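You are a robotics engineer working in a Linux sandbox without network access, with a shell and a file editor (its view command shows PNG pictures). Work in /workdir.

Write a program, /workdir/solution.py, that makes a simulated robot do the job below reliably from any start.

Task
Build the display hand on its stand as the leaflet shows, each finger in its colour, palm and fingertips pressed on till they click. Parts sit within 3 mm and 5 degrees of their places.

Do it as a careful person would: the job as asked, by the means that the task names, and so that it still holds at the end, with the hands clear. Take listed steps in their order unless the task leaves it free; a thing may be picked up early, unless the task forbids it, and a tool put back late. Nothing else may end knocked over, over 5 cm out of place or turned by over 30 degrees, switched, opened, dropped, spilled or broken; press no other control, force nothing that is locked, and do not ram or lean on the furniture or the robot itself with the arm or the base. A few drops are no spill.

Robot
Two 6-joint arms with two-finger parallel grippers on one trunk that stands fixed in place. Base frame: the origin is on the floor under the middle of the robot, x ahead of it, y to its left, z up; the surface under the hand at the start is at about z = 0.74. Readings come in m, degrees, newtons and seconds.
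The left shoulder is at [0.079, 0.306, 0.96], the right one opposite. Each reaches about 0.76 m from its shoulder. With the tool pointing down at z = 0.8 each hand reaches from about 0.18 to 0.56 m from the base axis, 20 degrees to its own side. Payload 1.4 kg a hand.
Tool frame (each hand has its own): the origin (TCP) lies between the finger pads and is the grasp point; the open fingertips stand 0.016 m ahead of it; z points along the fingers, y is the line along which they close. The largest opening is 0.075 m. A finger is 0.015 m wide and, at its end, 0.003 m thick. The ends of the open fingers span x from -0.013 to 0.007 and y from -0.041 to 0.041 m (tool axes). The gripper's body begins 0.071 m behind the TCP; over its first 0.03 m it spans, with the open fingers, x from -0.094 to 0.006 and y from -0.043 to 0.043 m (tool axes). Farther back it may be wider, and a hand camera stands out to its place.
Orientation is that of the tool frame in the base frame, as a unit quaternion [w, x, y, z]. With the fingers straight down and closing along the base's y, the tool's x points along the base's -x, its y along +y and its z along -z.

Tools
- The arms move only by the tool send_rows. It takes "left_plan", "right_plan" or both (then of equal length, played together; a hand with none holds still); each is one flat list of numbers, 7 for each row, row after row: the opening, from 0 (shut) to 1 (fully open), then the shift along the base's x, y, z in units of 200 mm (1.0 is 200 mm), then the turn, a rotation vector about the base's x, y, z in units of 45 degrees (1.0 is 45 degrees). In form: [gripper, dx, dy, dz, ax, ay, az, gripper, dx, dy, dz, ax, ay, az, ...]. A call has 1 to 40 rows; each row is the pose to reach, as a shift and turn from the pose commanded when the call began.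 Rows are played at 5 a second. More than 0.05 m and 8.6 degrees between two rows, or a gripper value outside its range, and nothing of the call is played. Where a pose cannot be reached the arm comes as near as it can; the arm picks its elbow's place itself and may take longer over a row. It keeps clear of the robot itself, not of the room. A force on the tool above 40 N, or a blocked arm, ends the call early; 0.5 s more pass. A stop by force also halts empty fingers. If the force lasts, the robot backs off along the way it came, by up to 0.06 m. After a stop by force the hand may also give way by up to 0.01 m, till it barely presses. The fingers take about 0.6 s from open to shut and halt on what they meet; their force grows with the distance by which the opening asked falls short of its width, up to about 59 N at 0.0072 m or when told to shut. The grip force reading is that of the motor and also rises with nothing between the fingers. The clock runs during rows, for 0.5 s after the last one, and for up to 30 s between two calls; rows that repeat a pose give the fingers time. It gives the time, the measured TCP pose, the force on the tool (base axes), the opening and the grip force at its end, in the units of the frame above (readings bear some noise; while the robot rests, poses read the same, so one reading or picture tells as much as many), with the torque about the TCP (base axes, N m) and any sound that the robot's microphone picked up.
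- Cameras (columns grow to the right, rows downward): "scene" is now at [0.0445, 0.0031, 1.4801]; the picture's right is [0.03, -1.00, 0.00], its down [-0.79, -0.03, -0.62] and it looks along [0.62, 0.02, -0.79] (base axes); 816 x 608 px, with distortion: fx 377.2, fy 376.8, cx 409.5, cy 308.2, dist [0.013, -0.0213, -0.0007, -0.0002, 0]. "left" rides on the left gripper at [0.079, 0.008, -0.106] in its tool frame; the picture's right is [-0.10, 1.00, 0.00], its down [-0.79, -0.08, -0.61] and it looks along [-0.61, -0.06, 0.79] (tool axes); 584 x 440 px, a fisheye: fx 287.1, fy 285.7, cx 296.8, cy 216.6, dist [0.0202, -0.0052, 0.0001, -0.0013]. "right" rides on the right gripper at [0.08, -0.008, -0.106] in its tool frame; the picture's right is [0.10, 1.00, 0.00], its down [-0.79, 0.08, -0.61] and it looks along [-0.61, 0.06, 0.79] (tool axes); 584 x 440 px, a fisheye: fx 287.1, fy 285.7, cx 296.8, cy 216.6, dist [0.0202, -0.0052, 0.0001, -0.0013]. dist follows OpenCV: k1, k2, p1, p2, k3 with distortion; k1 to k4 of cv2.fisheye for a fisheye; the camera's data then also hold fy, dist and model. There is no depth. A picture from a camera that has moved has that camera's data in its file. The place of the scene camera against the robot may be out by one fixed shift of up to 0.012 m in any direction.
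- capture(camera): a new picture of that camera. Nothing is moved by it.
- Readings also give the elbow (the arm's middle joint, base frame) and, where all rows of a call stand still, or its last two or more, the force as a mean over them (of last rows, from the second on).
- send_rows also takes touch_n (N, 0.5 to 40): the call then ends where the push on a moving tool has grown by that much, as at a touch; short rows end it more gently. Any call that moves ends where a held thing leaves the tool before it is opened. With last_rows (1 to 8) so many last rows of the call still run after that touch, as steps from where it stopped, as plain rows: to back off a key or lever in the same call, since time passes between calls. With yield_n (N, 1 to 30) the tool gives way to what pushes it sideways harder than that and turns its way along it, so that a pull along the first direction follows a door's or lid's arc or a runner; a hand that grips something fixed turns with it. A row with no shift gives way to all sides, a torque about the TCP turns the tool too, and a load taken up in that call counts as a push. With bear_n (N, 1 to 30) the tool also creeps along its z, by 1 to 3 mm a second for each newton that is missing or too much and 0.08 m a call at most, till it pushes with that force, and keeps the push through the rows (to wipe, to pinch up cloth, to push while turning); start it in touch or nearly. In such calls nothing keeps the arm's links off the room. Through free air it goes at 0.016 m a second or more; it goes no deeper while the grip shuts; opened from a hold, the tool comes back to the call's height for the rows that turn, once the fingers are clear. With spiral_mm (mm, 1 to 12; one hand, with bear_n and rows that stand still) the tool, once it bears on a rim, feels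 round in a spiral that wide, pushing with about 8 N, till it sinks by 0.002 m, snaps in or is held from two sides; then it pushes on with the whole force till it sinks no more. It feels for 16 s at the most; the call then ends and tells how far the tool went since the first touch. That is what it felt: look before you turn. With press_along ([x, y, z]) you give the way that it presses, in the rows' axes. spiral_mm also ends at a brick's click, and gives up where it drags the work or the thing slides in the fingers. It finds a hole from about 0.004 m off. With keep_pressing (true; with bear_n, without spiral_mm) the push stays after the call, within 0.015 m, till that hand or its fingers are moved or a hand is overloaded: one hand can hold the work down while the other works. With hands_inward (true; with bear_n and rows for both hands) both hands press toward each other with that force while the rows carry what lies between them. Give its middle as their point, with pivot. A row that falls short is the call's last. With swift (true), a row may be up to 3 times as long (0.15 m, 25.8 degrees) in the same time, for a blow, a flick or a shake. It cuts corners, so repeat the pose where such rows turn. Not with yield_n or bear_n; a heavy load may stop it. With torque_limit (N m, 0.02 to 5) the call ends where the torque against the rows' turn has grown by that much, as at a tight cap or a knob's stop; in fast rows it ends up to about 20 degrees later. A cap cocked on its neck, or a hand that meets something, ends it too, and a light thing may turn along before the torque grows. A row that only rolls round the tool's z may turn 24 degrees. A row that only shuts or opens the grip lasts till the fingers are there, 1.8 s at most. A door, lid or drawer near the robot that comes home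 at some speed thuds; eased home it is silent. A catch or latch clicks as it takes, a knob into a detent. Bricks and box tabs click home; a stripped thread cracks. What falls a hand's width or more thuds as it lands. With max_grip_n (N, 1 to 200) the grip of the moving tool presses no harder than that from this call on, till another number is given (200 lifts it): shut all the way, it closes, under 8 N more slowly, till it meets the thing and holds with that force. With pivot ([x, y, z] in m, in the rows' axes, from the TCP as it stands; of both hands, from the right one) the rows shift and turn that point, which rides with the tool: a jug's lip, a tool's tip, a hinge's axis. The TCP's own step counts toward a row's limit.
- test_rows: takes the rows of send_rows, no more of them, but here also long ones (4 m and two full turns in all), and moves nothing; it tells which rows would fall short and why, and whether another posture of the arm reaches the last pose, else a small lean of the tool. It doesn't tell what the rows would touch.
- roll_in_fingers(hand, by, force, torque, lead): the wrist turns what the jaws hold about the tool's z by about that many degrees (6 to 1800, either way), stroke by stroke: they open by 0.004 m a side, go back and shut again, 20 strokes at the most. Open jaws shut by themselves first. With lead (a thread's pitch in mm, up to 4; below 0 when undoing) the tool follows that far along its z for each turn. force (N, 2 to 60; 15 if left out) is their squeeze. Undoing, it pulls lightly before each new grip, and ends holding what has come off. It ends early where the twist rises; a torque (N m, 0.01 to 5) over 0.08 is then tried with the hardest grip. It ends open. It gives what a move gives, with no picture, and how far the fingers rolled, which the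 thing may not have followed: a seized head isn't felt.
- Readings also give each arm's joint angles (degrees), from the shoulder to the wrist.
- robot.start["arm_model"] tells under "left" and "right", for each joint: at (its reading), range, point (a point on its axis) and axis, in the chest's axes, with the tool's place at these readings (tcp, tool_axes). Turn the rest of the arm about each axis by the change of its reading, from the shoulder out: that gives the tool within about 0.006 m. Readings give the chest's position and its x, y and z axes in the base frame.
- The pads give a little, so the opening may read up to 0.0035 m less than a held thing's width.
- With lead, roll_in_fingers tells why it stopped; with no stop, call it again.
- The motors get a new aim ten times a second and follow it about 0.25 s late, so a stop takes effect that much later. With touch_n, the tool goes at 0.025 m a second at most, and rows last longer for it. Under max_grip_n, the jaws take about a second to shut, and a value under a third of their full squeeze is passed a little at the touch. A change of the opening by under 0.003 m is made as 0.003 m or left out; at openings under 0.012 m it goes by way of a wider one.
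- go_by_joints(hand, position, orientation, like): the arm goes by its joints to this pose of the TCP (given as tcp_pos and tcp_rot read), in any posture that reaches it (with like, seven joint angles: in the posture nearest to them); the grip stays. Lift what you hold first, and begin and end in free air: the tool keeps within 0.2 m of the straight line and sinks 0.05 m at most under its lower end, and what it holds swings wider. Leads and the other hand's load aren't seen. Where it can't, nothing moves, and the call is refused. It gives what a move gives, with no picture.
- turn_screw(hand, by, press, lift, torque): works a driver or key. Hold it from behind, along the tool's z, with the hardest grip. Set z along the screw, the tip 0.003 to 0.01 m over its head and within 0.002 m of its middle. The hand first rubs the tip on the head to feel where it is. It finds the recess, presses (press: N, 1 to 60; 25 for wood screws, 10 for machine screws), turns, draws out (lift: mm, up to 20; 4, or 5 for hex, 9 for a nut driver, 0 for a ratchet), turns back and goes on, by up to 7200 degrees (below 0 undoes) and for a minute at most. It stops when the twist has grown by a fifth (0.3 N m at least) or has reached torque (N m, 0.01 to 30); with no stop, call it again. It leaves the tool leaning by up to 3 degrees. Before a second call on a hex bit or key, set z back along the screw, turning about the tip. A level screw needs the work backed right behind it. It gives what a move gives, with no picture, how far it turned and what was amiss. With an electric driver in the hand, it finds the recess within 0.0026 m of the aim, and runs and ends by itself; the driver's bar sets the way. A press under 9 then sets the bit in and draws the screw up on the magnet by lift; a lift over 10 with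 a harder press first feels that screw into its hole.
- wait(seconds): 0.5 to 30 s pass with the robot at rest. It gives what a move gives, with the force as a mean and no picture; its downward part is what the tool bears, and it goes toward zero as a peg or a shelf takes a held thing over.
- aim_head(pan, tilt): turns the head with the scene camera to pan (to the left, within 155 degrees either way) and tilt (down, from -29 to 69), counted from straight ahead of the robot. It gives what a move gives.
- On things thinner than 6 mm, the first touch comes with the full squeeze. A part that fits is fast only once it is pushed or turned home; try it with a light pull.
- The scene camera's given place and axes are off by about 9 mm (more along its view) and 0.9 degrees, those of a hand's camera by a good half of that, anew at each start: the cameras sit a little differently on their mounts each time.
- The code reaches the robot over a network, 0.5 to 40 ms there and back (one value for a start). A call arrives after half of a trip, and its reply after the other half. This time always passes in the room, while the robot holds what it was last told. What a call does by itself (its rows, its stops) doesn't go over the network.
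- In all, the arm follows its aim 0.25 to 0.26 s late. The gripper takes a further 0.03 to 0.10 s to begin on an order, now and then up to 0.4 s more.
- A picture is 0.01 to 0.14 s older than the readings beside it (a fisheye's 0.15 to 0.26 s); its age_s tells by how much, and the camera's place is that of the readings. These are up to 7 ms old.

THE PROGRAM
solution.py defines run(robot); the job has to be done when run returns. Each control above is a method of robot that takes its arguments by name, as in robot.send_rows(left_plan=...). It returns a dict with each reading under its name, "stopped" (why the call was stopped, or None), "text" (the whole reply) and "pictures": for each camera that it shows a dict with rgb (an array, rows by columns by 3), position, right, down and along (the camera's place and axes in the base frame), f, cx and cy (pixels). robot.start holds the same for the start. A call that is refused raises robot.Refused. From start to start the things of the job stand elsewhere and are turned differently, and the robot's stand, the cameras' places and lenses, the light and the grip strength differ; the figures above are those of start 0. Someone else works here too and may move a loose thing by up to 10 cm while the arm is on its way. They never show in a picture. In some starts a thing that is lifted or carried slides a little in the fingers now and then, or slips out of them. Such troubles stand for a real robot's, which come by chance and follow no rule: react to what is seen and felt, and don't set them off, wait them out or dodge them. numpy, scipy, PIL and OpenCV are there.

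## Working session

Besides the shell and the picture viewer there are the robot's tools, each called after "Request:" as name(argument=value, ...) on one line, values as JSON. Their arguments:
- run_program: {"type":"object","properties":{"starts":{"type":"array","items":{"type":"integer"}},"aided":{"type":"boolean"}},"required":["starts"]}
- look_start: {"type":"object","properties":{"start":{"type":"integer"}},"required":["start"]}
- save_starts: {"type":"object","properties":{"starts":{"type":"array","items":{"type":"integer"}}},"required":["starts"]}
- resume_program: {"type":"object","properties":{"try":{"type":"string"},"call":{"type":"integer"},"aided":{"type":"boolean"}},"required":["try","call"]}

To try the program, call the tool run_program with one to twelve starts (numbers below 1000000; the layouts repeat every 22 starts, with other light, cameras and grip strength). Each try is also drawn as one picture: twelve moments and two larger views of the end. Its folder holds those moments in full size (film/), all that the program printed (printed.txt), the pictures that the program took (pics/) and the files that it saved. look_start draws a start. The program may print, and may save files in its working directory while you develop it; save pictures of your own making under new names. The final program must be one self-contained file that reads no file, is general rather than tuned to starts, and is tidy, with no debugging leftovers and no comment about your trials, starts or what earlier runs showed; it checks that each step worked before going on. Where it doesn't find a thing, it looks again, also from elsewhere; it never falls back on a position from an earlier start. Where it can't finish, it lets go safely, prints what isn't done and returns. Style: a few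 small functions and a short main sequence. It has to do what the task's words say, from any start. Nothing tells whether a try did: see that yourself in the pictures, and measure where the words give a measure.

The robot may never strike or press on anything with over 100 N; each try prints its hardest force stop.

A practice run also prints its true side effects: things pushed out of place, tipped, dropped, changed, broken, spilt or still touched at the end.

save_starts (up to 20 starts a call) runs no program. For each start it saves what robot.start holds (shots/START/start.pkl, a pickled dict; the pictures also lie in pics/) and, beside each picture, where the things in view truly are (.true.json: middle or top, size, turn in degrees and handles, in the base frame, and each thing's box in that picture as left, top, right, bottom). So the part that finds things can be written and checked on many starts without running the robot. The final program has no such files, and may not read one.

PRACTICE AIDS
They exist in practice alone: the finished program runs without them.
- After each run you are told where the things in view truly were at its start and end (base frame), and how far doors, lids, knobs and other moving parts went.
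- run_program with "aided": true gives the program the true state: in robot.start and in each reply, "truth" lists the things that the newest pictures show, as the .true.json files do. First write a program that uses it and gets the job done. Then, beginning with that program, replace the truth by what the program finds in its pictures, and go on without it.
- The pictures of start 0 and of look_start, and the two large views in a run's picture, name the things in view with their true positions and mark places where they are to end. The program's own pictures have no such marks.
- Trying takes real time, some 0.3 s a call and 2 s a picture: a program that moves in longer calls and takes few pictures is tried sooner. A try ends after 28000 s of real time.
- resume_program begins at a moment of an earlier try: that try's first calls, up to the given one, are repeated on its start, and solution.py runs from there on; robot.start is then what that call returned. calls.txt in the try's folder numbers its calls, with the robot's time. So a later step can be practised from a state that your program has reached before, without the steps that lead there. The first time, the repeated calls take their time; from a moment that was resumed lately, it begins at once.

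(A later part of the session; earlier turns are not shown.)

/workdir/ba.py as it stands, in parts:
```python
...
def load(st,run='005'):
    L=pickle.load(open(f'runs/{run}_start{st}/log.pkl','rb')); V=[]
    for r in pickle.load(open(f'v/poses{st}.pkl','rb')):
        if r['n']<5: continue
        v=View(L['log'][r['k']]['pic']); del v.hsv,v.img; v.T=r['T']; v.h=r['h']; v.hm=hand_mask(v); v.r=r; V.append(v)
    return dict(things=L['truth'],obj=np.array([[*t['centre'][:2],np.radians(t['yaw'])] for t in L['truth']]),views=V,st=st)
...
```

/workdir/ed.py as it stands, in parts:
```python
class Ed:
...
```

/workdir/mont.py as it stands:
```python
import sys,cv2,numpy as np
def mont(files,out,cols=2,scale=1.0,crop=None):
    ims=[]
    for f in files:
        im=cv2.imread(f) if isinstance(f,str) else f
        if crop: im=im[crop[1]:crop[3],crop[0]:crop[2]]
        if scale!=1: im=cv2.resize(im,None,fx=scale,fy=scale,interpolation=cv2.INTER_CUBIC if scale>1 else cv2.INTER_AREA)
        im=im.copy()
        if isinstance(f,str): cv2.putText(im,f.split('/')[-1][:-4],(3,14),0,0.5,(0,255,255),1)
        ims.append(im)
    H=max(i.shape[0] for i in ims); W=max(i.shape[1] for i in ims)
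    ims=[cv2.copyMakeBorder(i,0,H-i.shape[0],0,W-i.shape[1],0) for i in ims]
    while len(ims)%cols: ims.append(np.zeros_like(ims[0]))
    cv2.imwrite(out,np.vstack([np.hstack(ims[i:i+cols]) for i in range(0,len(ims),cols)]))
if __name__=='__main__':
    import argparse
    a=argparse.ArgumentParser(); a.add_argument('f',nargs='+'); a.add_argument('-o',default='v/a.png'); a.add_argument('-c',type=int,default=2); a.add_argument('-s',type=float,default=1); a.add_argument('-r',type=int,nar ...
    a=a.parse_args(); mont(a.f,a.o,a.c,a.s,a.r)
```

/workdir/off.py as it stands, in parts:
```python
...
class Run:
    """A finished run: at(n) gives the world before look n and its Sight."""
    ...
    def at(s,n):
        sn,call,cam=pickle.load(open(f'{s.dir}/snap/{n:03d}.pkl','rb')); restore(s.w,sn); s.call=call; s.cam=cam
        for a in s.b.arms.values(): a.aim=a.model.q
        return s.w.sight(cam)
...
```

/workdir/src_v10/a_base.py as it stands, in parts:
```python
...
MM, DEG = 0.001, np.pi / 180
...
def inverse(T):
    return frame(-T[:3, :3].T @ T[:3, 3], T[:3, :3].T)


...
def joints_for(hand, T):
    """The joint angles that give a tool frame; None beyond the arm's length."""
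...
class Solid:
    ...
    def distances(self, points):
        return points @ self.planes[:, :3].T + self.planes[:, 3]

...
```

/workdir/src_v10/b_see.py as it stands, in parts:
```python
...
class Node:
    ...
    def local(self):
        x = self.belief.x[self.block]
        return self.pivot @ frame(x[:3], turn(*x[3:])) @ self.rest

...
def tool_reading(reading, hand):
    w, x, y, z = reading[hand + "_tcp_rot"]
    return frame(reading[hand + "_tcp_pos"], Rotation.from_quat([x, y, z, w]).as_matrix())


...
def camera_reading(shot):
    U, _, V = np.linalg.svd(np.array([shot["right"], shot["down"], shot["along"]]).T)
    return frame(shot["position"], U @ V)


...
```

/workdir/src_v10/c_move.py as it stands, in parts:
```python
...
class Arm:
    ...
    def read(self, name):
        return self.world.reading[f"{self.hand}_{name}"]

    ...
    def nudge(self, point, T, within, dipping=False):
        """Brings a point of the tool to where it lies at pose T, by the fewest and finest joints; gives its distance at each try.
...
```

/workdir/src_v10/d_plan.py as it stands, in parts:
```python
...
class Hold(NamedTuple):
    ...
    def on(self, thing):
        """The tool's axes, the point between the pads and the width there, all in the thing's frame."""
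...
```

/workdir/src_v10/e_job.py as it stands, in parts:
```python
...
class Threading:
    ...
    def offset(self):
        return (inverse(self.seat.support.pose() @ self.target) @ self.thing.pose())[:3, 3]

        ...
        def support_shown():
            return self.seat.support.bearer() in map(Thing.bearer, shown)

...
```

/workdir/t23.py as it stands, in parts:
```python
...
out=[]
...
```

View /workdir/v/a.png

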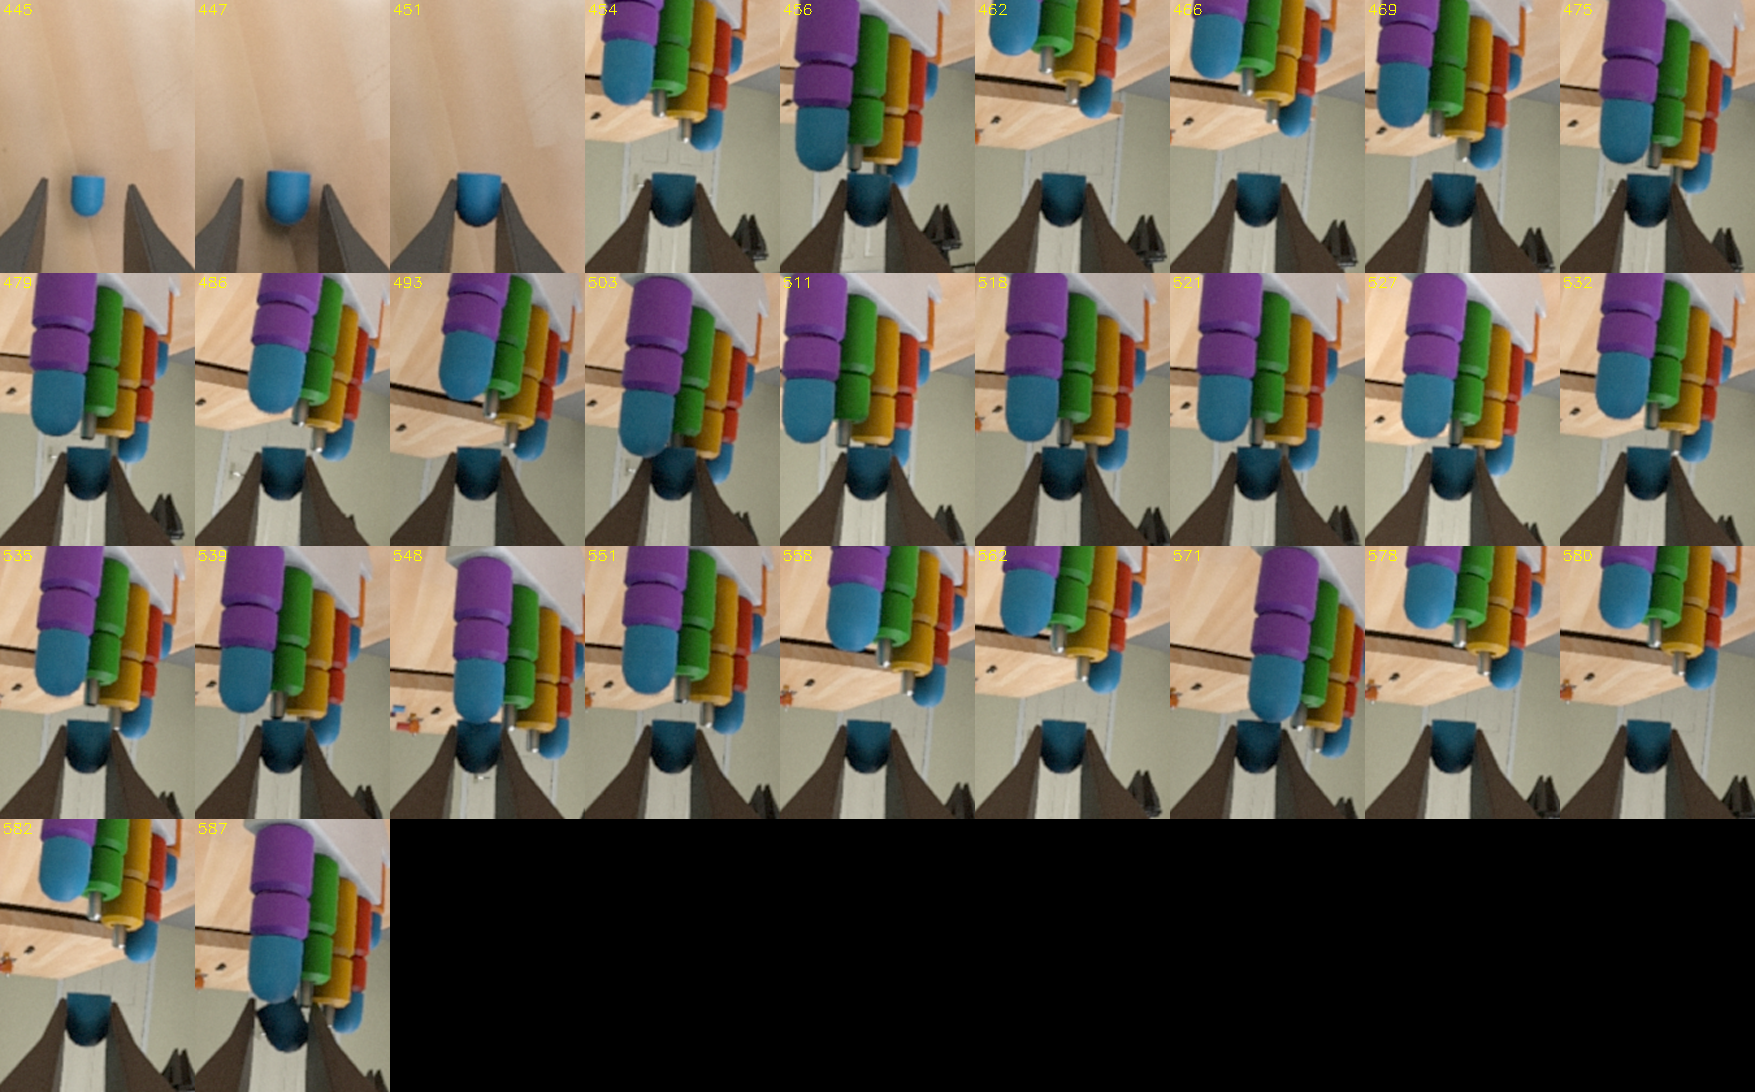

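```bash
cd /workdir && export OMP_NUM_THREADS=1; cat runs/051_start160/pics/454_right.json; echo; cat > t99.py <<'E'
from off import *
d='runs/051_start160/pics/'
r=Run('052_start160'); mount=inverse(tool_reading(r.start,'right'))@camera_reading(r.start['pictures']['right'])
for n in (454,456,462,466,469,475,479,486,493,503,511,518,521,527,532,535,539,548,551,558,562,571,578,580,582,587):
    j=json.load(open(f'{d}{n}_right.json')); T=camera_reading(j)@inverse(mount); q=joints_for('right',T)
    print(n,T[:3,3]*1e3,None if q is None else q/DEG)
print(r.w.belief.x[r.w.arms['right'].errors][:6]/DEG); r.at(140); print(r.w.belief.x[r.w.arms['right'].errors][:6]/DEG, r.w.belief.x[r.w.arms['right'].base])
E
python3 t99.py
```

```text
{"position": [0.5376, -0.0888, 0.9532], "right": [-0.9489, -0.2975, -0.1051], "down": [-0.0453, -0.201, 0.9785], "along": [-0.3122, 0.9333, 0.1773], "f": 287.1, "cx": 296.8, "cy": 216.6, "fy": 285.7, "dist": [0.0202, -0.0052, 0.0001, -0.0013], "model": "fisheye", "age_s": 0.26}
454 [496.55  35.11 975.41] [ 24.33  57.92  31.98  71.25 -61.05 -69.88]
456 [503.68  39.77 961.62] [ 23.65  62.26  28.68  70.98 -65.06 -71.41]
462 [494.95  36.99 997.51] [ 25.02  57.14  27.83  73.19 -58.86 -66.56]
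466 [496.95  38.01 988.06] [ 25.01  57.16  30.    71.48 -59.   -67.8 ]
469 [498.31  37.1  982.39] [ 24.9   58.19  29.13  71.99 -58.82 -67.72]
475 [506.37  38.03 956.06] [ 24.31  60.71  30.92  69.27 -60.5  -70.74]
479 [502.63  41.05 956.47] [ 24.52  60.94  30.83  69.47 -61.61 -70.14]
486 [502.28  45.97 963.16] [ 25.85  58.1   33.47  67.62 -57.89 -72.87]
493 [499.65  46.79 966.62] [ 27.2   56.08  34.66  66.98 -52.83 -70.03]
503 [513.07  43.98 965.2 ] [ 24.84  62.08  26.19  70.01 -59.4  -71.9 ]
511 [498.54  41.12 955.16] [ 25.21  61.29  29.17  71.49 -59.2  -68.8 ]
518 [505.16  43.47 955.59] [ 25.24  61.46  28.93  68.98 -58.53 -65.79]
521 [502.74  43.68 955.42] [ 25.25  61.16  29.69  69.39 -59.21 -67.76]
527 [505.59  38.78 955.88] [ 25.36  60.33  29.84  70.18 -56.22 -69.79]
532 [504.42  44.98 962.61] [ 25.8   60.48  28.62  69.87 -57.03 -68.8 ]
535 [506.06  44.84 961.68] [ 25.81  60.69  28.3   69.66 -56.55 -68.34]
539 [500.91  42.19 948.82] [ 25.39  62.01  28.9   70.71 -58.29 -67.78]
548 [513.17  42.25 952.53] [ 25.99  58.87  32.97  64.05 -52.75 -61.26]
551 [500.68  46.82 960.83] [ 26.03  57.7   34.76  65.27 -57.26 -65.1 ]
558 [501.8   45.58 976.35] [ 26.08  56.19  34.02  65.61 -56.21 -64.21]
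562 [500.83  42.1  982.26] [ 25.29  58.98  27.86  71.3  -58.73 -67.76]
571 [516.87  46.45 954.15] [ 25.5   60.43  31.11  64.64 -56.41 -67.61]
578 [504.35  42.32 987.18] [ 25.51  58.32  27.65  69.98 -56.88 -64.8 ]
580 [504.35  42.32 987.17] [ 25.52  58.32  27.64  69.99 -56.88 -64.8 ]
582 [504.35  42.32 987.17] [ 25.52  58.32  27.64  69.99 -56.88 -64.8 ]
587 [510.29  44.66 950.17] [ 25.67  60.3   31.71  65.78 -56.05 -65.75]
[0. 0. 0. 0. 0. 0.]
[ 1.18 -0.34  0.01  3.93  1.22 -3.2 ] [ 0.02 -0.   -0.01 -0.   -0.01]
```

```bash
cd /workdir && export OMP_NUM_THREADS=1; cat > t100.py <<'E'
import glob,re,pickle,numpy as np,os
from off import *
rows=[]
for d in sorted(glob.glob('runs/03[4-9]*/snap')+glob.glob('runs/04[0-3]*/snap')+glob.glob('runs/05*/snap')):
    d=d[:-5]; txt=open(d+'/out.txt').read()
    for blk in txt.split('\nMOVE ')[1:]:
        head=blk.split('\n')[0]; m=re.search(r' ([lr])(-?\d+)\S* seat',head)
        if not m or 'took' not in blk: continue
        hand={'l':'left','r':'right'}[m[1]]; after=blk.split('took')[1]; after=re.split(r'\n  (?:in|MISS) ',after)[0]
        ls=[int(x) for x in re.findall(r'look (\d+) ',after)][:2]
        if not ls: continue
        e=min(pickle.load(open(f'{d}/snap/{n:03d}.pkl','rb'))[0]['arms'][hand]['q'][2]/DEG for n in ls)
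        rows.append((e,'tip' if 'tip' in head else 'palm' if 'palm' in head else 'other',blk.count('MISS'),len(re.findall(r'  ! \d+ (?!None \[.heard)',blk.split('SEATED')[0])),'SEATED' in blk,d[5:],head[:60]))
for kind in ('tip','palm','other'):
    for lo,hi in ((0,30),(30,34),(34,38),(38,42),(42,48),(48,56),(56,180)):
        r=[x for x in rows if x[1]==kind and lo<=x[0]<hi]
        if r: print(kind,lo,hi,'n',len(r),'with miss',sum(x[2]>0 for x in r),'with notes',sum(x[3]>0 for x in r),'not seated',sum(not x[4] for x in r))
for x in sorted(rows)[:14]: print('%.0f'%x[0],*x[2:])
E
python3 t100.py; cat t23.py
```

```text
tip 0 30 n 3 with miss 2 with notes 2 not seated 1
tip 30 34 n 1 with miss 0 with notes 0 not seated 0
tip 38 42 n 2 with miss 0 with notes 0 not seated 0
tip 42 48 n 9 with miss 0 with notes 0 not seated 0
tip 48 56 n 11 with miss 0 with notes 0 not seated 0
tip 56 180 n 355 with miss 4 with notes 4 not seated 9
palm 0 30 n 1 with miss 0 with notes 1 not seated 0
palm 30 34 n 3 with miss 0 with notes 3 not seated 0
palm 38 42 n 2 with miss 0 with notes 1 not seated 0
palm 42 48 n 14 with miss 1 with notes 0 not seated 0
palm 48 56 n 22 with miss 4 with notes 3 not seated 2
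palm 56 180 n 37 with miss 10 with notes 1 not seated 1
other 30 34 n 3 with miss 0 with notes 0 not seated 0
other 34 38 n 16 with miss 0 with notes 0 not seated 0
other 38 42 n 31 with miss 0 with notes 0 not seated 0
other 42 48 n 90 with miss 0 with notes 0 not seated 0
other 48 56 n 162 with miss 1 with notes 0 not seated 0
other 56 180 n 550 with miss 2 with notes 10 not seated 20
25 0 1 True 036_start63 palm r40 seat 0 cost 1.1 0.6 h 0 from [ 0.66 -0.06] call 96
28 3 1 False 041_start72 fingertip 1 r60 seat 12 cost 0.8 1.2 h 0 from [ 0.4  -0.23] 
28 0 0 True 034_start28 fingertip 2 r60 seat 12 cost 0.8 1.1 h 0 from [ 0.39 -0.25] 
29 1 1 True 042_start72 fingertip 2 r60 seat 12 cost 0.8 3.9 h 0 from [ 0.4  -0.23] 
31 0 0 True 042_start76 fingertip 1 l-60 seat -62 cost 0.8 1.2 h 0 from [0.35 0.04] 
32 0 0 True 035_start40 short purple segment l40 seat 36 cost 0.7 0.6 h 8 from [0.41
32 0 1 True 042_start77 palm r40 seat 0 cost 0.4 1.9 h 0 from [ 0.6  -0.17] call 78
33 0 1 True 034_start33 palm r40 seat 0 cost 0.3 0.4 h 0 from [ 0.61 -0.18] call 74
33 0 1 True 037_start55 palm r40 seat 0 cost 0.4 0.5 h 0 from [ 0.6  -0.15] call 89
33 0 0 True 042_start72 short green segment r40 seat 12 cost 0.5 1.0 h 14 from [ 0.6
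34 0 0 True 037_start50 short green segment r40 seat 12 cost 0.5 1.0 h 14 from [ 0.6
34 0 0 True 043_start94 short green segment r40 seat 12 cost 0.5 1.0 h 14 from [ 0.6
34 0 0 True 052_start160 short green segment r40 seat 12 cost 0.5 0.9 h 14 from [ 0.6
35 0 0 True 041_start72 short green segment r40 seat 12 cost 0.5 1.0 h 14 from [ 0.6
exec(open('off.py').read())
def build(st):
    R=Fake(st); b=Builder(R); w=b.world
    for c in('scene','left','right','scene'): w.sight(c,R.start['pictures'][c]).study()
    w.fixtures=w.sight('scene',R.start['pictures']['scene']).upright_card()
    seen={}
    for c in('scene','left','right'):
        d=json.load(open(f'shots/{st}/pics/000_{c}.true.json'))
        for t in (d if isinstance(d,list) else d.get('things',d)): seen[tuple(t['centre'])]=t
    truth=list(seen.values()); _,G=compare(truth,w)
    for t in w.things.values():
        if t.known: t.lay(G@t.pose())
    for n,t in true_map(truth,w).items():
        th=w.things[n]
        if 'tip' in n and np.linalg.norm(th.middle()-t['centre'])>.03: continue
        Rm=turn(z=t['yaw']*DEG) if not th.round else turn(z=t['yaw']*DEG)@turn(y=np.pi/2) if t['tilt']>45 else np.eye(3)
        Pn=np.vstack([s.corners for s in th.solids]); T=frame(np.array(t['centre'])-Rm@((Pn.min(0)+Pn.max(0))/2),Rm); T[2,3]=TABLE-(th.solids[0].corners@Rm[2]).min(); th.lay(T)
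    for a in w.arms.values(): w.belief.x[a.base]=0; w.belief.x[a.errors]=0
    b.area=ConvexHull([t.middle()[:2] for t in w.things.values() if t.known]).equations
    for t in w.things.values(): t.may_lie=True
    return b
out=[]
def short(n): s=n.split(); return s[0][0]+s[1][0] if len(s)==3 else s[-1][0]
def carry(b,m,seat=None):
    g=m.grip; target=m.put.tool@inverse(m.take.tool)@m.take.place.T
    s=f"{short(m.thing.name)}:{g.hand[0]}{g.hold.lean}"+(f'/{g.hold.skew}' if g.hold.skew else '')
    if seat: m.thing.put(seat.support,inverse(seat.support.pose())@target,[0]*6); s+='(%.1f)'%m.cost
    else: m.thing.lay(m.put.place.T); s+='>' if m.put.place.T[2,2]>.5 else '~'
    if not seat or m.cost>1.2 or 'tip' in m.thing.name or m.thing.name=='palm': out.append(s)
Builder.carry=carry
def drag(b,t,arm,st): out.append("DRAG %s %s %s %s"%(short(t.name),arm.hand[0],st[1][:3,2],(apply(st[1],16*MM*UP)-t.middle())*1000)); t.lay(frame((st[-1]-st[1])[:3,3]*.5)@t.pose())
Builder.drag=drag; Builder.check=lambda *a:True; Builder.overview=lambda s:0; Builder.view=lambda *a:0
if __name__=='__main__':
  for st in map(int,sys.argv[1:]):
    t0=time.time(); b=build(st); out.clear()
    try: b.clear_site()
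    except Stuck as e: out.append('CLEAR '+str(e))
    out.append('|')
    for seats in leaflet(b.things):
        while b.empty(seats):
            try: b.do_step(seats)
            except Stuck as e:
                t=[t for t in b.world.loose() if t.name.startswith(b.empty(seats)[0].part)][0]; s=b.empty(seats)[0]
                out.append('?'+short(t.name) if 'found' in str(e) else 'STUCK '+str(e)+str(t.middle())); t.put(s.support,inverse(s.support.pose())@s.places(t)[0].T,[0]*6); t.known=True; t.lost=False
    print(st,'%.0fs'%(time.time()-t0),' '.join(out),flush=True)
```

```bash
cd /workdir && cat > /tmp/p.py <<'E'
from ed import Ed
e=Ed('src/d_plan.py')
e('''cost += bool(place.push) * max(38 - min(low[2], high[2]) / DEG, 0) / 4  # a straight elbow pushes poorly''',
  '''cost += bool(place.push) * (max(40 - min(low[2], high[2]) / DEG, 0) / 5) ** 2  # a straight elbow aims poorly''')
e=Ed('src/e_job.py')
e('''        """Corrects the part's place and lean just over the pin by the pictures; true if they showed enough to go on."""''',
  '''        """Corrects the part's place and lean just over the pin by the pictures; true if it is seen to be there."""''')
e('''            if self.arm.nudge(self.thing.local()[:3, 3], mouth, 0.9 * MM, dipping=True)[0] < 0.9 * MM and not leans:
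                break
        return support_shown() and (self.thing.round or self.thing in shown)
''','''            distances = self.arm.nudge(self.thing.local()[:3, 3], mouth, 0.9 * MM, dipping=True)
            if distances[0] < 0.9 * MM and not leans:
                break
        return distances[-1] < 3 * MM and support_shown() and (self.thing.round or self.thing in shown)
''')
e('''    def tool_at(self, offset):''','''    def beside_pin(self):
        return np.linalg.norm(self.offset()[:2]) > 5 * MM

    def tool_at(self, offset):''')
e('''                if threading.offset()[2] > threading.entry:
''','''                if threading.offset()[2] > threading.entry or threading.beside_pin():
''')
e('''            if np.linalg.norm(threading.offset()[:2]) > 5 * MM:
''','''            if threading.beside_pin():
''')
E
PYTHONPATH=. python3 /tmp/p.py; ./mk.sh; python3 - <<'E'
import glob,re
n=0;bad=[]
for f in glob.glob('/workdir/runs/04[0-3]*/out.txt')+glob.glob('/workdir/runs/05*/out.txt')+glob.glob('/workdir/runs/03[5-7]*/out.txt'):
    L=open(f).read().split('\n')
    for a,b in zip(L,L[1:]):
        if b.startswith('   dip') and a.startswith('   nudge'):
            n+=1; v=float(re.search(r'\[(.*)\]',a)[1].split()[-1])
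            if v>2: bad.append((f[14:26],a,b))
print(n); [print(b) for b in bad]
E
```

```text
1113
```

Request:
run_program(starts=[182,204,165,186,173,166,175,168], aided=true)

```text
start 182: the program ran to its end; ended at 385 s after 130 calls; force stops 0; side effects: none; picture: runs/053_start182/film.png
truly, at the start (base frame, m): hand stand middle [0.493, 0.051, 0.777], turned 136.0 degrees; cuff middle [0.448, 0.212, 0.752], turned 66.0 degrees; wrist ring middle [0.336, -0.036, 0.747], turned 174.0 degrees; long finger segment middle [0.3, -0.228, 0.757], turned 94.0 degrees; long finger segment middle [0.351, -0.114, 0.755], turned -161.0 degrees; short finger segment middle [0.399, 0.298, 0.749], turned 156.0 degrees; long finger segment middle [0.527, -0.313, 0.758], turned 173.0 degrees; short finger segment middle [0.384, 0.4, 0.751], turned 86.0 degrees; long finger segment middle [0.556, 0.346, 0.756], turned -24.0 degrees; short finger segment middle [0.613, -0.061, 0.749], turned -94.0 degrees; long finger segment middle [0.479, -0.116, 0.752], turned -136.0 degrees; short finger segment middle [0.278, 0.037, 0.747], turned -178.0 degrees; palm middle [0.555, -0.124, 0.809], turned -82.0 degrees; fingertip middle [0.335, 0.075, 0.749], turned -103.0 degrees; fingertip middle [0.453, -0.203, 0.749], turned -15.0 degrees; fingertip middle [0.342, 0.275, 0.749], turned 38.0 degrees
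truly, at the end (base frame, m): hand stand middle [0.493, 0.051, 0.777], turned 136.0 degrees; cuff middle [0.405, 0.029, 0.752], turned 1.0 degrees; wrist ring middle [0.324, -0.045, 0.747], turned 173.0 degrees; long finger segment middle [0.3, -0.228, 0.757], turned 94.0 degrees; long finger segment middle [0.351, -0.114, 0.755], turned -161.0 degrees; short finger segment middle [0.399, 0.298, 0.749], turned 156.0 degrees; long finger segment middle [0.527, -0.313, 0.758], turned 173.0 degrees; short finger segment middle [0.384, 0.4, 0.751], turned 86.0 degrees; long finger segment middle [0.556, 0.346, 0.756], turned -24.0 degrees; short finger segment middle [0.613, -0.061, 0.749], turned -94.0 degrees; long finger segment middle [0.479, -0.116, 0.752], turned -136.0 degrees; short finger segment middle [0.278, 0.037, 0.747], turned -178.0 degrees; palm middle [0.555, -0.124, 0.809], turned -82.0 degrees; fingertip middle [0.335, 0.075, 0.749], turned -103.0 degrees; fingertip middle [0.453, -0.203, 0.749], turned -15.0 degrees; fingertip middle [0.342, 0.275, 0.749], turned 38.0 degrees
Stopped: a part doesn't go on. Not fitted: cuff, wrist ring, palm, long orange segment, long red segment, long yellow segment, long green segment, long purple segment, short red segment, short yellow segment, short green segment, short purple segment, fingertip, fingertip, fingertip, fingertip, fingertip.

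start 204: the program ran to its end; ended at 793 s after 477 calls; force stops 0; side effects: none; picture: runs/053_start204/film.png
truly, at the start (base frame, m): hand stand middle [0.493, 0.051, 0.777], turned 136.0 degrees; cuff middle [0.448, 0.212, 0.752], turned 66.0 degrees; wrist ring middle [0.336, -0.036, 0.747], turned 174.0 degrees; long finger segment middle [0.3, -0.228, 0.757], turned 94.0 degrees; long finger segment middle [0.351, -0.114, 0.755], turned -161.0 degrees; short finger segment middle [0.399, 0.298, 0.749], turned 156.0 degrees; long finger segment middle [0.527, -0.313, 0.758], turned 173.0 degrees; short finger segment middle [0.384, 0.4, 0.751], turned 86.0 degrees; long finger segment middle [0.556, 0.346, 0.756], turned -24.0 degrees; short finger segment middle [0.613, -0.061, 0.749], turned -94.0 degrees; long finger segment middle [0.479, -0.116, 0.752], turned -136.0 degrees; short finger segment middle [0.278, 0.037, 0.747], turned -178.0 degrees; palm middle [0.555, -0.124, 0.809], turned -82.0 degrees; fingertip middle [0.335, 0.075, 0.749], turned -103.0 degrees; fingertip middle [0.453, -0.203, 0.749], turned -15.0 degrees; fingertip middle [0.342, 0.275, 0.749], turned 38.0 degrees
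truly, at the end (base frame, m): hand stand middle [0.493, 0.051, 0.777], turned 136.0 degrees; cuff middle [0.493, 0.051, 0.766], turned 149.0 degrees; wrist ring middle [0.493, 0.051, 0.785], turned -63.0 degrees; long finger segment middle [0.448, 0.094, 0.846], turned 140.0 degrees; long finger segment middle [0.467, 0.076, 0.878], turned -129.0 degrees; short finger segment middle [0.467, 0.076, 0.903], turned 113.0 degrees; long finger segment middle [0.484, 0.059, 0.881], turned -175.0 degrees; short finger segment middle [0.484, 0.059, 0.91], turned 25.0 degrees; long finger segment middle [0.501, 0.043, 0.879], turned -80.0 degrees; short finger segment middle [0.501, 0.043, 0.904], turned -32.0 degrees; long finger segment middle [0.518, 0.026, 0.875], turned -156.0 degrees; short finger segment middle [0.519, 0.026, 0.895], turned -157.0 degrees; palm middle [0.484, 0.06, 0.862], turned -44.0 degrees; fingertip middle [0.467, 0.076, 0.922], turned 135.0 degrees; fingertip middle [0.519, 0.026, 0.913], turned -92.0 degrees; fingertip middle [0.449, 0.094, 0.873], turned 141.0 degrees

start 165: the program ran to its end; ended at 740 s after 476 calls; force stops 0; side effects: none; picture: runs/053_start165/film.png
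truly, at the start (base frame, m): hand stand middle [0.389, 0.22, 0.777], turned -98.0 degrees; cuff middle [0.569, 0.234, 0.752], turned 6.0 degrees; wrist ring middle [0.373, -0.126, 0.747], turned 110.0 degrees; long finger segment middle [0.505, 0.05, 0.757], turned -94.0 degrees; long finger segment middle [0.233, -0.324, 0.755], turned -29.0 degrees; short finger segment middle [0.311, -0.006, 0.749], turned 89.0 degrees; long finger segment middle [0.542, -0.078, 0.758], turned -144.0 degrees; short finger segment middle [0.302, 0.477, 0.751], turned -155.0 degrees; long finger segment middle [0.257, 0.173, 0.756], turned 85.0 degrees; short finger segment middle [0.385, -0.029, 0.749], turned -141.0 degrees; long finger segment middle [0.264, 0.029, 0.752], turned -178.0 degrees; short finger segment middle [0.562, 0.025, 0.747], turned 123.0 degrees; palm middle [0.597, -0.163, 0.809], turned -85.0 degrees; fingertip middle [0.219, 0.113, 0.749], turned -160.0 degrees; fingertip middle [0.509, -0.217, 0.749], turned 83.0 degrees; fingertip middle [0.498, 0.194, 0.749], turned 116.0 degrees
truly, at the end (base frame, m): hand stand middle [0.389, 0.22, 0.777], turned -98.0 degrees; cuff middle [0.388, 0.22, 0.766], turned 97.0 degrees; wrist ring middle [0.389, 0.22, 0.785], turned 58.0 degrees; long finger segment middle [0.398, 0.281, 0.846], turned 4.0 degrees; long finger segment middle [0.394, 0.256, 0.878], turned 34.0 degrees; short finger segment middle [0.394, 0.256, 0.903], turned -173.0 degrees; long finger segment middle [0.391, 0.232, 0.881], turned -156.0 degrees; short finger segment middle [0.391, 0.232, 0.91], turned 118.0 degrees; long finger segment middle [0.387, 0.208, 0.879], turned -147.0 degrees; short finger segment middle [0.387,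 0.208, 0.904], turned 165.0 degrees; long finger segment middle [0.383, 0.185, 0.875], turned -175.0 degrees; short finger segment middle [0.383, 0.185, 0.895], turned 55.0 degrees; palm middle [0.391, 0.233, 0.862], turned -98.0 degrees; fingertip middle [0.391, 0.232, 0.931], turned 97.0 degrees; fingertip middle [0.387, 0.208, 0.924], turned -98.0 degrees; fingertip middle [0.394, 0.256, 0.922], turned 101.0 degrees

start 186: the program ran to its end; ended at 694 s after 456 calls; force stops 0; side effects: none; picture: runs/053_start186/film.png
truly, at the start (base frame, m): hand stand middle [0.468, -0.011, 0.777], turned 16.0 degrees; cuff middle [0.598, 0.429, 0.752], turned 179.0 degrees; wrist ring middle [0.564, 0.167, 0.747], turned 39.0 degrees; long finger segment middle [0.443, 0.57, 0.757], turned 80.0 degrees; long finger segment middle [0.657, -0.127, 0.755], turned -89.0 degrees; short finger segment middle [0.53, 0.307, 0.749], turned 76.0 degrees; long finger segment middle [0.438, 0.133, 0.758], turned 160.0 degrees; short finger segment middle [0.358, 0.462, 0.751], turned 145.0 degrees; long finger segment middle [0.422, 0.436, 0.756], turned -11.0 degrees; short finger segment middle [0.286, 0.098, 0.749], turned 114.0 degrees; long finger segment middle [0.679, 0.029, 0.752], turned -161.0 degrees; short finger segment middle [0.422, 0.365, 0.747], turned 153.0 degrees; palm middle [0.6, -0.073, 0.809], turned -96.0 degrees; fingertip middle [0.363, 0.19, 0.749], turned 100.0 degrees; fingertip middle [0.451, 0.179, 0.749], turned 23.0 degrees; fingertip middle [0.401, 0.487, 0.749], turned 164.0 degrees
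truly, at the end (base frame, m): hand stand middle [0.468, -0.011, 0.777], turned 16.0 degrees; cuff middle [0.468, -0.011, 0.766], turned 121.0 degrees; wrist ring middle [0.468, -0.012, 0.785], turned -6.0 degrees; long finger segment middle [0.41, -0.029, 0.846], turned 38.0 degrees; long finger segment middle [0.434, -0.022, 0.878], turned -60.0 degrees; short finger segment middle [0.434, -0.021, 0.903], turned 10.0 degrees; long finger segment middle [0.457, -0.015, 0.881], turned 132.0 degrees; short finger segment middle [0.456, -0.015, 0.91], turned 58.0 degrees; long finger segment middle [0.48, -0.008, 0.879], turned -38.0 degrees; short finger segment middle [0.48, -0.009, 0.904], turned 58.0 degrees; long finger segment middle [0.503, -0.002, 0.875], turned -111.0 degrees; short finger segment middle [0.503, -0.001, 0.895], turned 152.0 degrees; palm middle [0.456, -0.015, 0.862], turned 16.0 degrees; fingertip middle [0.457, -0.015, 0.931], turned -163.0 degrees; fingertip middle [0.434, -0.022, 0.922], turned 151.0 degrees; fingertip middle [0.503, -0.001, 0.913], turned 78.0 degrees

start 173: the program ran to its end; ended at 1138 s after 639 calls; force stops 0; side effects: none; picture: runs/053_start173/film.png
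truly, at the start (base frame, m): hand stand middle [0.496, 0.037, 0.777], turned -90.0 degrees; cuff middle [0.351, -0.005, 0.752], turned -38.0 degrees; wrist ring middle [0.386, -0.289, 0.747], turned -121.0 degrees; long finger segment middle [0.591, -0.003, 0.757], turned -61.0 degrees; long finger segment middle [0.371, -0.118, 0.755], turned -37.0 degrees; short finger segment middle [0.606, 0.153, 0.749], turned 46.0 degrees; long finger segment middle [0.318, -0.389, 0.758], turned 37.0 degrees; short finger segment middle [0.426, 0.164, 0.751], turned -174.0 degrees; long finger segment middle [0.461, 0.282, 0.756], turned 34.0 degrees; short finger segment middle [0.493, -0.154, 0.749], turned 90.0 degrees; long finger segment middle [0.516, -0.101, 0.752], turned 176.0 degrees; short finger segment middle [0.352, 0.393, 0.747], turned -130.0 degrees; palm middle [0.671, -0.056, 0.809], turned -100.0 degrees; fingertip middle [0.478, 0.362, 0.749], turned -121.0 degrees; fingertip middle [0.513, 0.15, 0.749], turned -176.0 degrees; fingertip middle [0.644, 0.299, 0.749], turned 106.0 degrees
truly, at the end (base frame, m): hand stand middle [0.496, 0.037, 0.777], turned -90.0 degrees; cuff middle [0.496, 0.037, 0.766], turned -124.0 degrees; wrist ring middle [0.496, 0.036, 0.785], turned -75.0 degrees; long finger segment middle [0.496, 0.098, 0.846], turned -121.0 degrees; long finger segment middle [0.496, 0.073, 0.878], turned -38.0 degrees; short finger segment middle [0.496, 0.073, 0.903], turned -3.0 degrees; long finger segment middle [0.496, 0.049, 0.881], turned 38.0 degrees; short finger segment middle [0.496, 0.049, 0.91], turned -161.0 degrees; long finger segment middle [0.496, 0.024, 0.879], turned -13.0 degrees; short finger segment middle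 [0.496, 0.025, 0.904], turned 140.0 degrees; long finger segment middle [0.496, 0.001, 0.875], turned -149.0 degrees; short finger segment middle [0.496, 0.001, 0.895], turned -176.0 degrees; palm middle [0.496, 0.049, 0.862], turned -90.0 degrees; fingertip middle [0.496, 0.098, 0.873], turned 90.0 degrees; fingertip middle [0.496, 0.073, 0.922], turned 105.0 degrees; fingertip middle [0.496, 0.049, 0.931], turned -15.0 degrees

start 166: the program ran to its end; ended at 817 s after 505 calls; force stops 0; side effects: none; picture: runs/053_start166/film.png
truly, at the start (base frame, m): hand stand middle [0.527, 0.083, 0.777], turned 178.0 degrees; cuff middle [0.417, 0.22, 0.752], turned 95.0 degrees; wrist ring middle [0.332, 0.283, 0.747], turned -110.0 degrees; long finger segment middle [0.43, 0.386, 0.757], turned 48.0 degrees; long finger segment middle [0.401, -0.221, 0.755], turned 42.0 degrees; short finger segment middle [0.245, 0.412, 0.749], turned -99.0 degrees; long finger segment middle [0.356, -0.295, 0.758], turned 45.0 degrees; short finger segment middle [0.475, 0.283, 0.751], turned -75.0 degrees; long finger segment middle [0.319, 0.415, 0.756], turned 67.0 degrees; short finger segment middle [0.588, -0.112, 0.749], turned -96.0 degrees; long finger segment middle [0.476, -0.161, 0.752], turned 103.0 degrees; short finger segment middle [0.405, 0.122, 0.747], turned 87.0 degrees; palm middle [0.473, -0.052, 0.809], turned -64.0 degrees; fingertip middle [0.406, 0.051, 0.749], turned -165.0 degrees; fingertip middle [0.308, -0.178, 0.749], turned 70.0 degrees; fingertip middle [0.293, 0.124, 0.749], turned 125.0 degrees
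truly, at the end (base frame, m): hand stand middle [0.527, 0.083, 0.777], turned 178.0 degrees; cuff middle [0.527, 0.083, 0.766], turned 77.0 degrees; wrist ring middle [0.527, 0.084, 0.785], turned 114.0 degrees; long finger segment middle [0.466, 0.086, 0.846], turned 3.0 degrees; long finger segment middle [0.491, 0.085, 0.878], turned 69.0 degrees; short finger segment middle [0.491, 0.084, 0.903], turned 76.0 degrees; long finger segment middle [0.515, 0.083, 0.881], turned 109.0 degrees; short finger segment middle [0.515, 0.084, 0.91], turned -66.0 degrees; long finger segment middle [0.539, 0.082, 0.879], turned -10.0 degrees; long finger segment middle [0.562, 0.082, 0.875], turned 149.0 degrees; palm middle [0.514, 0.084, 0.862], turned -2.0 degrees; fingertip middle [0.539, 0.083, 0.924], turned 176.0 degrees; fingertip middle [0.465, 0.086, 0.873], turned -138.0 degrees; fingertip middle [0.515, 0.083, 0.931], turned -164.0 degrees; fingertip middle [0.491, 0.085, 0.922], turned -135.0 degrees; fingertip middle [0.563, 0.081, 0.913], turned 177.0 degrees

start 175: the program ran to its end; ended at 947 s after 546 calls; force stops 0; side effects: none; picture: runs/053_start175/film.png
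truly, at the start (base frame, m): hand stand middle [0.531, 0.026, 0.777], turned -171.0 degrees; cuff middle [0.56, 0.149, 0.752], turned 116.0 degrees; wrist ring middle [0.565, -0.15, 0.747], turned 4.0 degrees; long finger segment middle [0.284, 0.331, 0.757], turned 102.0 degrees; long finger segment middle [0.366, 0.108, 0.755], turned -26.0 degrees; short finger segment middle [0.418, 0.22, 0.749], turned -70.0 degrees; long finger segment middle [0.605, -0.285, 0.758], turned -138.0 degrees; short finger segment middle [0.353, 0.442, 0.751], turned -89.0 degrees; long finger segment middle [0.429, -0.195, 0.756], turned -94.0 degrees; short finger segment middle [0.426, -0.302, 0.749], turned 108.0 degrees; long finger segment middle [0.558, -0.064, 0.752], turned -76.0 degrees; short finger segment middle [0.29, 0.103, 0.747], turned 79.0 degrees; palm middle [0.664, -0.163, 0.809], turned -75.0 degrees; fingertip middle [0.541, 0.317, 0.749], turned -26.0 degrees; fingertip middle [0.713, -0.065, 0.749], turned 33.0 degrees; fingertip middle [0.342, 0.324, 0.749], turned -8.0 degrees
truly, at the end (base frame, m): hand stand middle [0.531, 0.026, 0.777], turned -171.0 degrees; cuff middle [0.531, 0.026, 0.766], turned 107.0 degrees; wrist ring middle [0.531, 0.025, 0.785], turned 28.0 degrees; long finger segment middle [0.47, 0.016, 0.846], turned -6.0 degrees; long finger segment middle [0.496, 0.02, 0.878], turned -18.0 degrees; short finger segment middle [0.496, 0.02, 0.903], turned -80.0 degrees; long finger segment middle [0.519, 0.024, 0.881], turned -114.0 degrees; short finger segment middle [0.519, 0.024, 0.91], turned -156.0 degrees; long finger segment middle [0.543, 0.027, 0.879], turned -57.0 degrees; short finger segment middle [0.543, 0.028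, 0.904], turned 133.0 degrees; long finger segment middle [0.567, 0.031, 0.875], turned -70.0 degrees; short finger segment middle [0.566, 0.031, 0.895], turned -175.0 degrees; palm middle [0.519, 0.024, 0.862], turned 9.0 degrees; fingertip middle [0.543, 0.028, 0.924], turned 173.0 degrees; fingertip middle [0.519, 0.024, 0.931], turned 139.0 degrees; fingertip middle [0.47, 0.016, 0.873], turned 145.0 degrees

start 168: the program ran to its end; ended at 845 s after 512 calls; force stops 0; side effects: none; picture: runs/053_start168/film.png
truly, at the start (base frame, m): hand stand middle [0.519, 0.026, 0.777], turned -62.0 degrees; cuff middle [0.426, 0.491, 0.752], turned -55.0 degrees; wrist ring middle [0.671, -0.07, 0.747], turned -73.0 degrees; long finger segment middle [0.383, -0.076, 0.757], turned -33.0 degrees; long finger segment middle [0.424, -0.177, 0.755], turned -166.0 degrees; short finger segment middle [0.496, 0.337, 0.749], turned -90.0 degrees; long finger segment middle [0.384, 0.039, 0.758], turned -78.0 degrees; short finger segment middle [0.582, 0.269, 0.751], turned 47.0 degrees; long finger segment middle [0.441, 0.238, 0.756], turned 83.0 degrees; short finger segment middle [0.443, -0.293, 0.749], turned 163.0 degrees; long finger segment middle [0.663, -0.003, 0.752], turned -54.0 degrees; short finger segment middle [0.519, 0.197, 0.747], turned -109.0 degrees; palm middle [0.646, -0.176, 0.809], turned -102.0 degrees; fingertip middle [0.395, 0.13, 0.749], turned -171.0 degrees; fingertip middle [0.357, -0.15, 0.749], turned -57.0 degrees; fingertip middle [0.548, 0.385, 0.749], turned -115.0 degrees
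truly, at the end (base frame, m): hand stand middle [0.519, 0.026, 0.777], turned -62.0 degrees; cuff middle [0.519, 0.026, 0.766], turned -118.0 degrees; wrist ring middle [0.519, 0.026, 0.785], turned -66.0 degrees; long finger segment middle [0.491, 0.081, 0.846], turned -17.0 degrees; long finger segment middle [0.502, 0.058, 0.878], turned -142.0 degrees; short finger segment middle [0.503, 0.058, 0.903], turned -150.0 degrees; long finger segment middle [0.513, 0.037, 0.881], turned -65.0 degrees; short finger segment middle [0.513, 0.037, 0.91], turned 14.0 degrees; long finger segment middle [0.525, 0.016, 0.879], turned 20.0 degrees; short finger segment middle [0.524, 0.016, 0.904], turned -124.0 degrees; long finger segment middle [0.536, -0.005, 0.875], turned -86.0 degrees; short finger segment middle [0.536, -0.005, 0.895], turned -157.0 degrees; palm middle [0.514, 0.037, 0.862], turned -62.0 degrees; fingertip middle [0.502, 0.058, 0.922], turned 86.0 degrees; fingertip middle [0.536, -0.005, 0.913], turned -106.0 degrees; fingertip middle [0.514, 0.037, 0.931], turned 134.0 degrees
```

```bash
cd /workdir && cat runs/053_start182/out.txt | head -80; ls runs/053_start182 runs/053_start182/see | head -80
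```

```text
  look 1 call 3 s 15 min 0.13 d 0.0 0.00 lost ['cuff', 'wrist ring', 'short yellow segment']
  mount left fit 0.78 [ 2.68 -0.94  3.46]
  mount left fit 0.78 [ 2.68 -0.94  3.46]
  mount left fit 0.78 [ 2.68 -0.94  3.46]
  look 2 call 7 l 7 min 0.91 d 9.9 2.65 lost ['cuff']
  look 3 call 9 l 8 min 0.67 d 1.3 0.38
  look 4 call 11 l 5 min 0.88 d 6.2 0.74
  look 5 call 13 l 7 min 0.92 d 1.4 0.21
  mount right fit 0.79 [ 0.19 -3.28  2.2 ]
  mount right fit 0.79 [ 0.19 -3.28  2.2 ]
  mount right fit 0.79 [ 0.19 -3.28  2.2 ]
  look 6 call 18 r 9 min 0.92 d 7.6 4.20
  look 7 call 20 r 10 min 0.79 d 11.9 0.95
  look 8 call 22 r 5 min 0.74 d 3.0 0.30
  look 9 call 24 r 9 min 0.81 d 1.9 0.51
FREE cuff [0.45 0.21 0.75] call 24
DRAG cuff left [0.45 0.21 0.75] call 24
  look 10 call 27 l 5 min 0.86 d 2.8 0.30
  look 11 call 31 l 5 min 0.87 d 1.2 0.11
  NOW [0.43 0.15 0.75] False
FREE cuff [0.43 0.15 0.75] call 31
DRAG cuff left [0.43 0.15 0.75] call 31
  look 12 call 33 l 5 min 0.85 d 0.7 0.14
  look 13 call 37 l 6 min 0.79 d 1.7 0.35
  NOW [0.4  0.09 0.75] False
FREE cuff [0.4  0.09 0.75] call 37
DRAG cuff right [0.4  0.09 0.75] call 37
  look 14 call 41 r 5 min 0.67 d 2.8 0.60
  look 15 call 45 r 6 min 0.82 d 1.8 0.12
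  NOW [0.37 0.04 0.75] False
FREE cuff [0.37 0.04 0.75] call 45
DRAG cuff right [0.37 0.04 0.75] call 45
  look 16 call 47 r 7 min 0.74 d 0.7 0.08
  look 17 call 51 r 9 min 0.75 d 1.0 0.16
  NOW [0.43 0.   0.75] False
FREE cuff [0.43 0.   0.75] call 51
DRAG cuff left [0.43 0.   0.75] call 51
  look 18 call 55 l 7 min 0.46 d 1.4 0.29
  look 19 call 59 l 11 min 0.55 d 1.1 0.08
  NOW [ 0.36 -0.    0.75] False
FREE cuff [ 0.36 -0.    0.75] call 59
DRAG cuff left [ 0.36 -0.    0.75] call 59
  look 20 call 62 l 9 min 0.76 d 1.9 0.37
  look 21 call 66 l 11 min 0.56 d 0.8 0.21
  NOW [0.4  0.03 0.75] False
FREE cuff [0.4  0.03 0.75] call 66
DRAG cuff right [0.4  0.03 0.75] call 66
  look 22 call 71 r 5 min 0.80 d 0.5 0.10
  look 23 call 75 r 6 min 0.83 d 1.0 0.10
  NOW [ 0.39 -0.03  0.75] False
FREE cuff [ 0.39 -0.03  0.75] call 75
DRAG cuff left [ 0.39 -0.03  0.75] call 75
  look 24 call 79 l 10 min 0.58 d 0.5 0.07
  look 25 call 83 l 11 min 0.53 d 0.3 0.16
  NOW [0.41 0.03 0.75] False
FREE cuff [0.41 0.03 0.75] call 83
DRAG cuff left [0.41 0.03 0.75] call 83
  look 26 call 86 l 8 min 0.54 d 0.8 0.11
  look 27 call 90 l 10 min 0.67 d 1.0 0.14
  NOW [ 0.37 -0.02  0.75] False
FREE cuff [ 0.37 -0.02  0.75] call 90
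DRAG cuff left [ 0.37 -0.02  0.75] call 90
  look 28 call 93 l 8 min 0.80 d 0.7 0.04
  look 29 call 97 l 11 min 0.57 d 0.7 0.17
  NOW [0.42 0.02 0.75] False
FREE cuff [0.42 0.02 0.75] call 97
DRAG cuff left [0.42 0.02 0.75] call 97
  look 30 call 100 l 7 min 0.63 d 0.3 0.03
  look 31 call 104 l 12 min 0.70 d 0.6 0.10
  NOW [ 0.36 -0.01  0.75] False
FREE cuff [ 0.36 -0.01  0.75] call 104
DRAG cuff left [ 0.36 -0.01  0.75] call 104
  look 32 call 107 l 10 min 0.80 d 0.8 0.14
  look 33 call 111 l 11 min 0.61 d 0.8 0.19
  NOW [0.4  0.04 0.75] False
FREE cuff [0.4  0.04 0.75] call 111
DRAG cuff right [0.4  0.04 0.75] call 111
  look 34 call 116 r 5 min 0.79 d 0.2 0.05
  look 35 call 120 r 6 min 0.89 d 0.8 0.08
  NOW [ 0.4  -0.03  0.75] False
runs/053_start182:
calls.txt
film
film.png
log.pkl
out.txt
pics
printed.txt
see
snap
solution.py

runs/053_start182/see:
001.jpg
002.jpg
003.jpg
004.jpg
005.jpg
006.jpg
007.jpg
008.jpg
009.jpg
010.jpg
011.jpg
012.jpg
013.jpg
014.jpg
015.jpg
016.jpg
017.jpg
018.jpg
019.jpg
020.jpg
021.jpg
022.jpg
023.jpg
024.jpg
025.jpg
026.jpg
027.jpg
028.jpg
029.jpg
030.jpg
031.jpg
032.jpg
033.jpg
034.jpg
035.jpg
036.jpg
037.jpg
```

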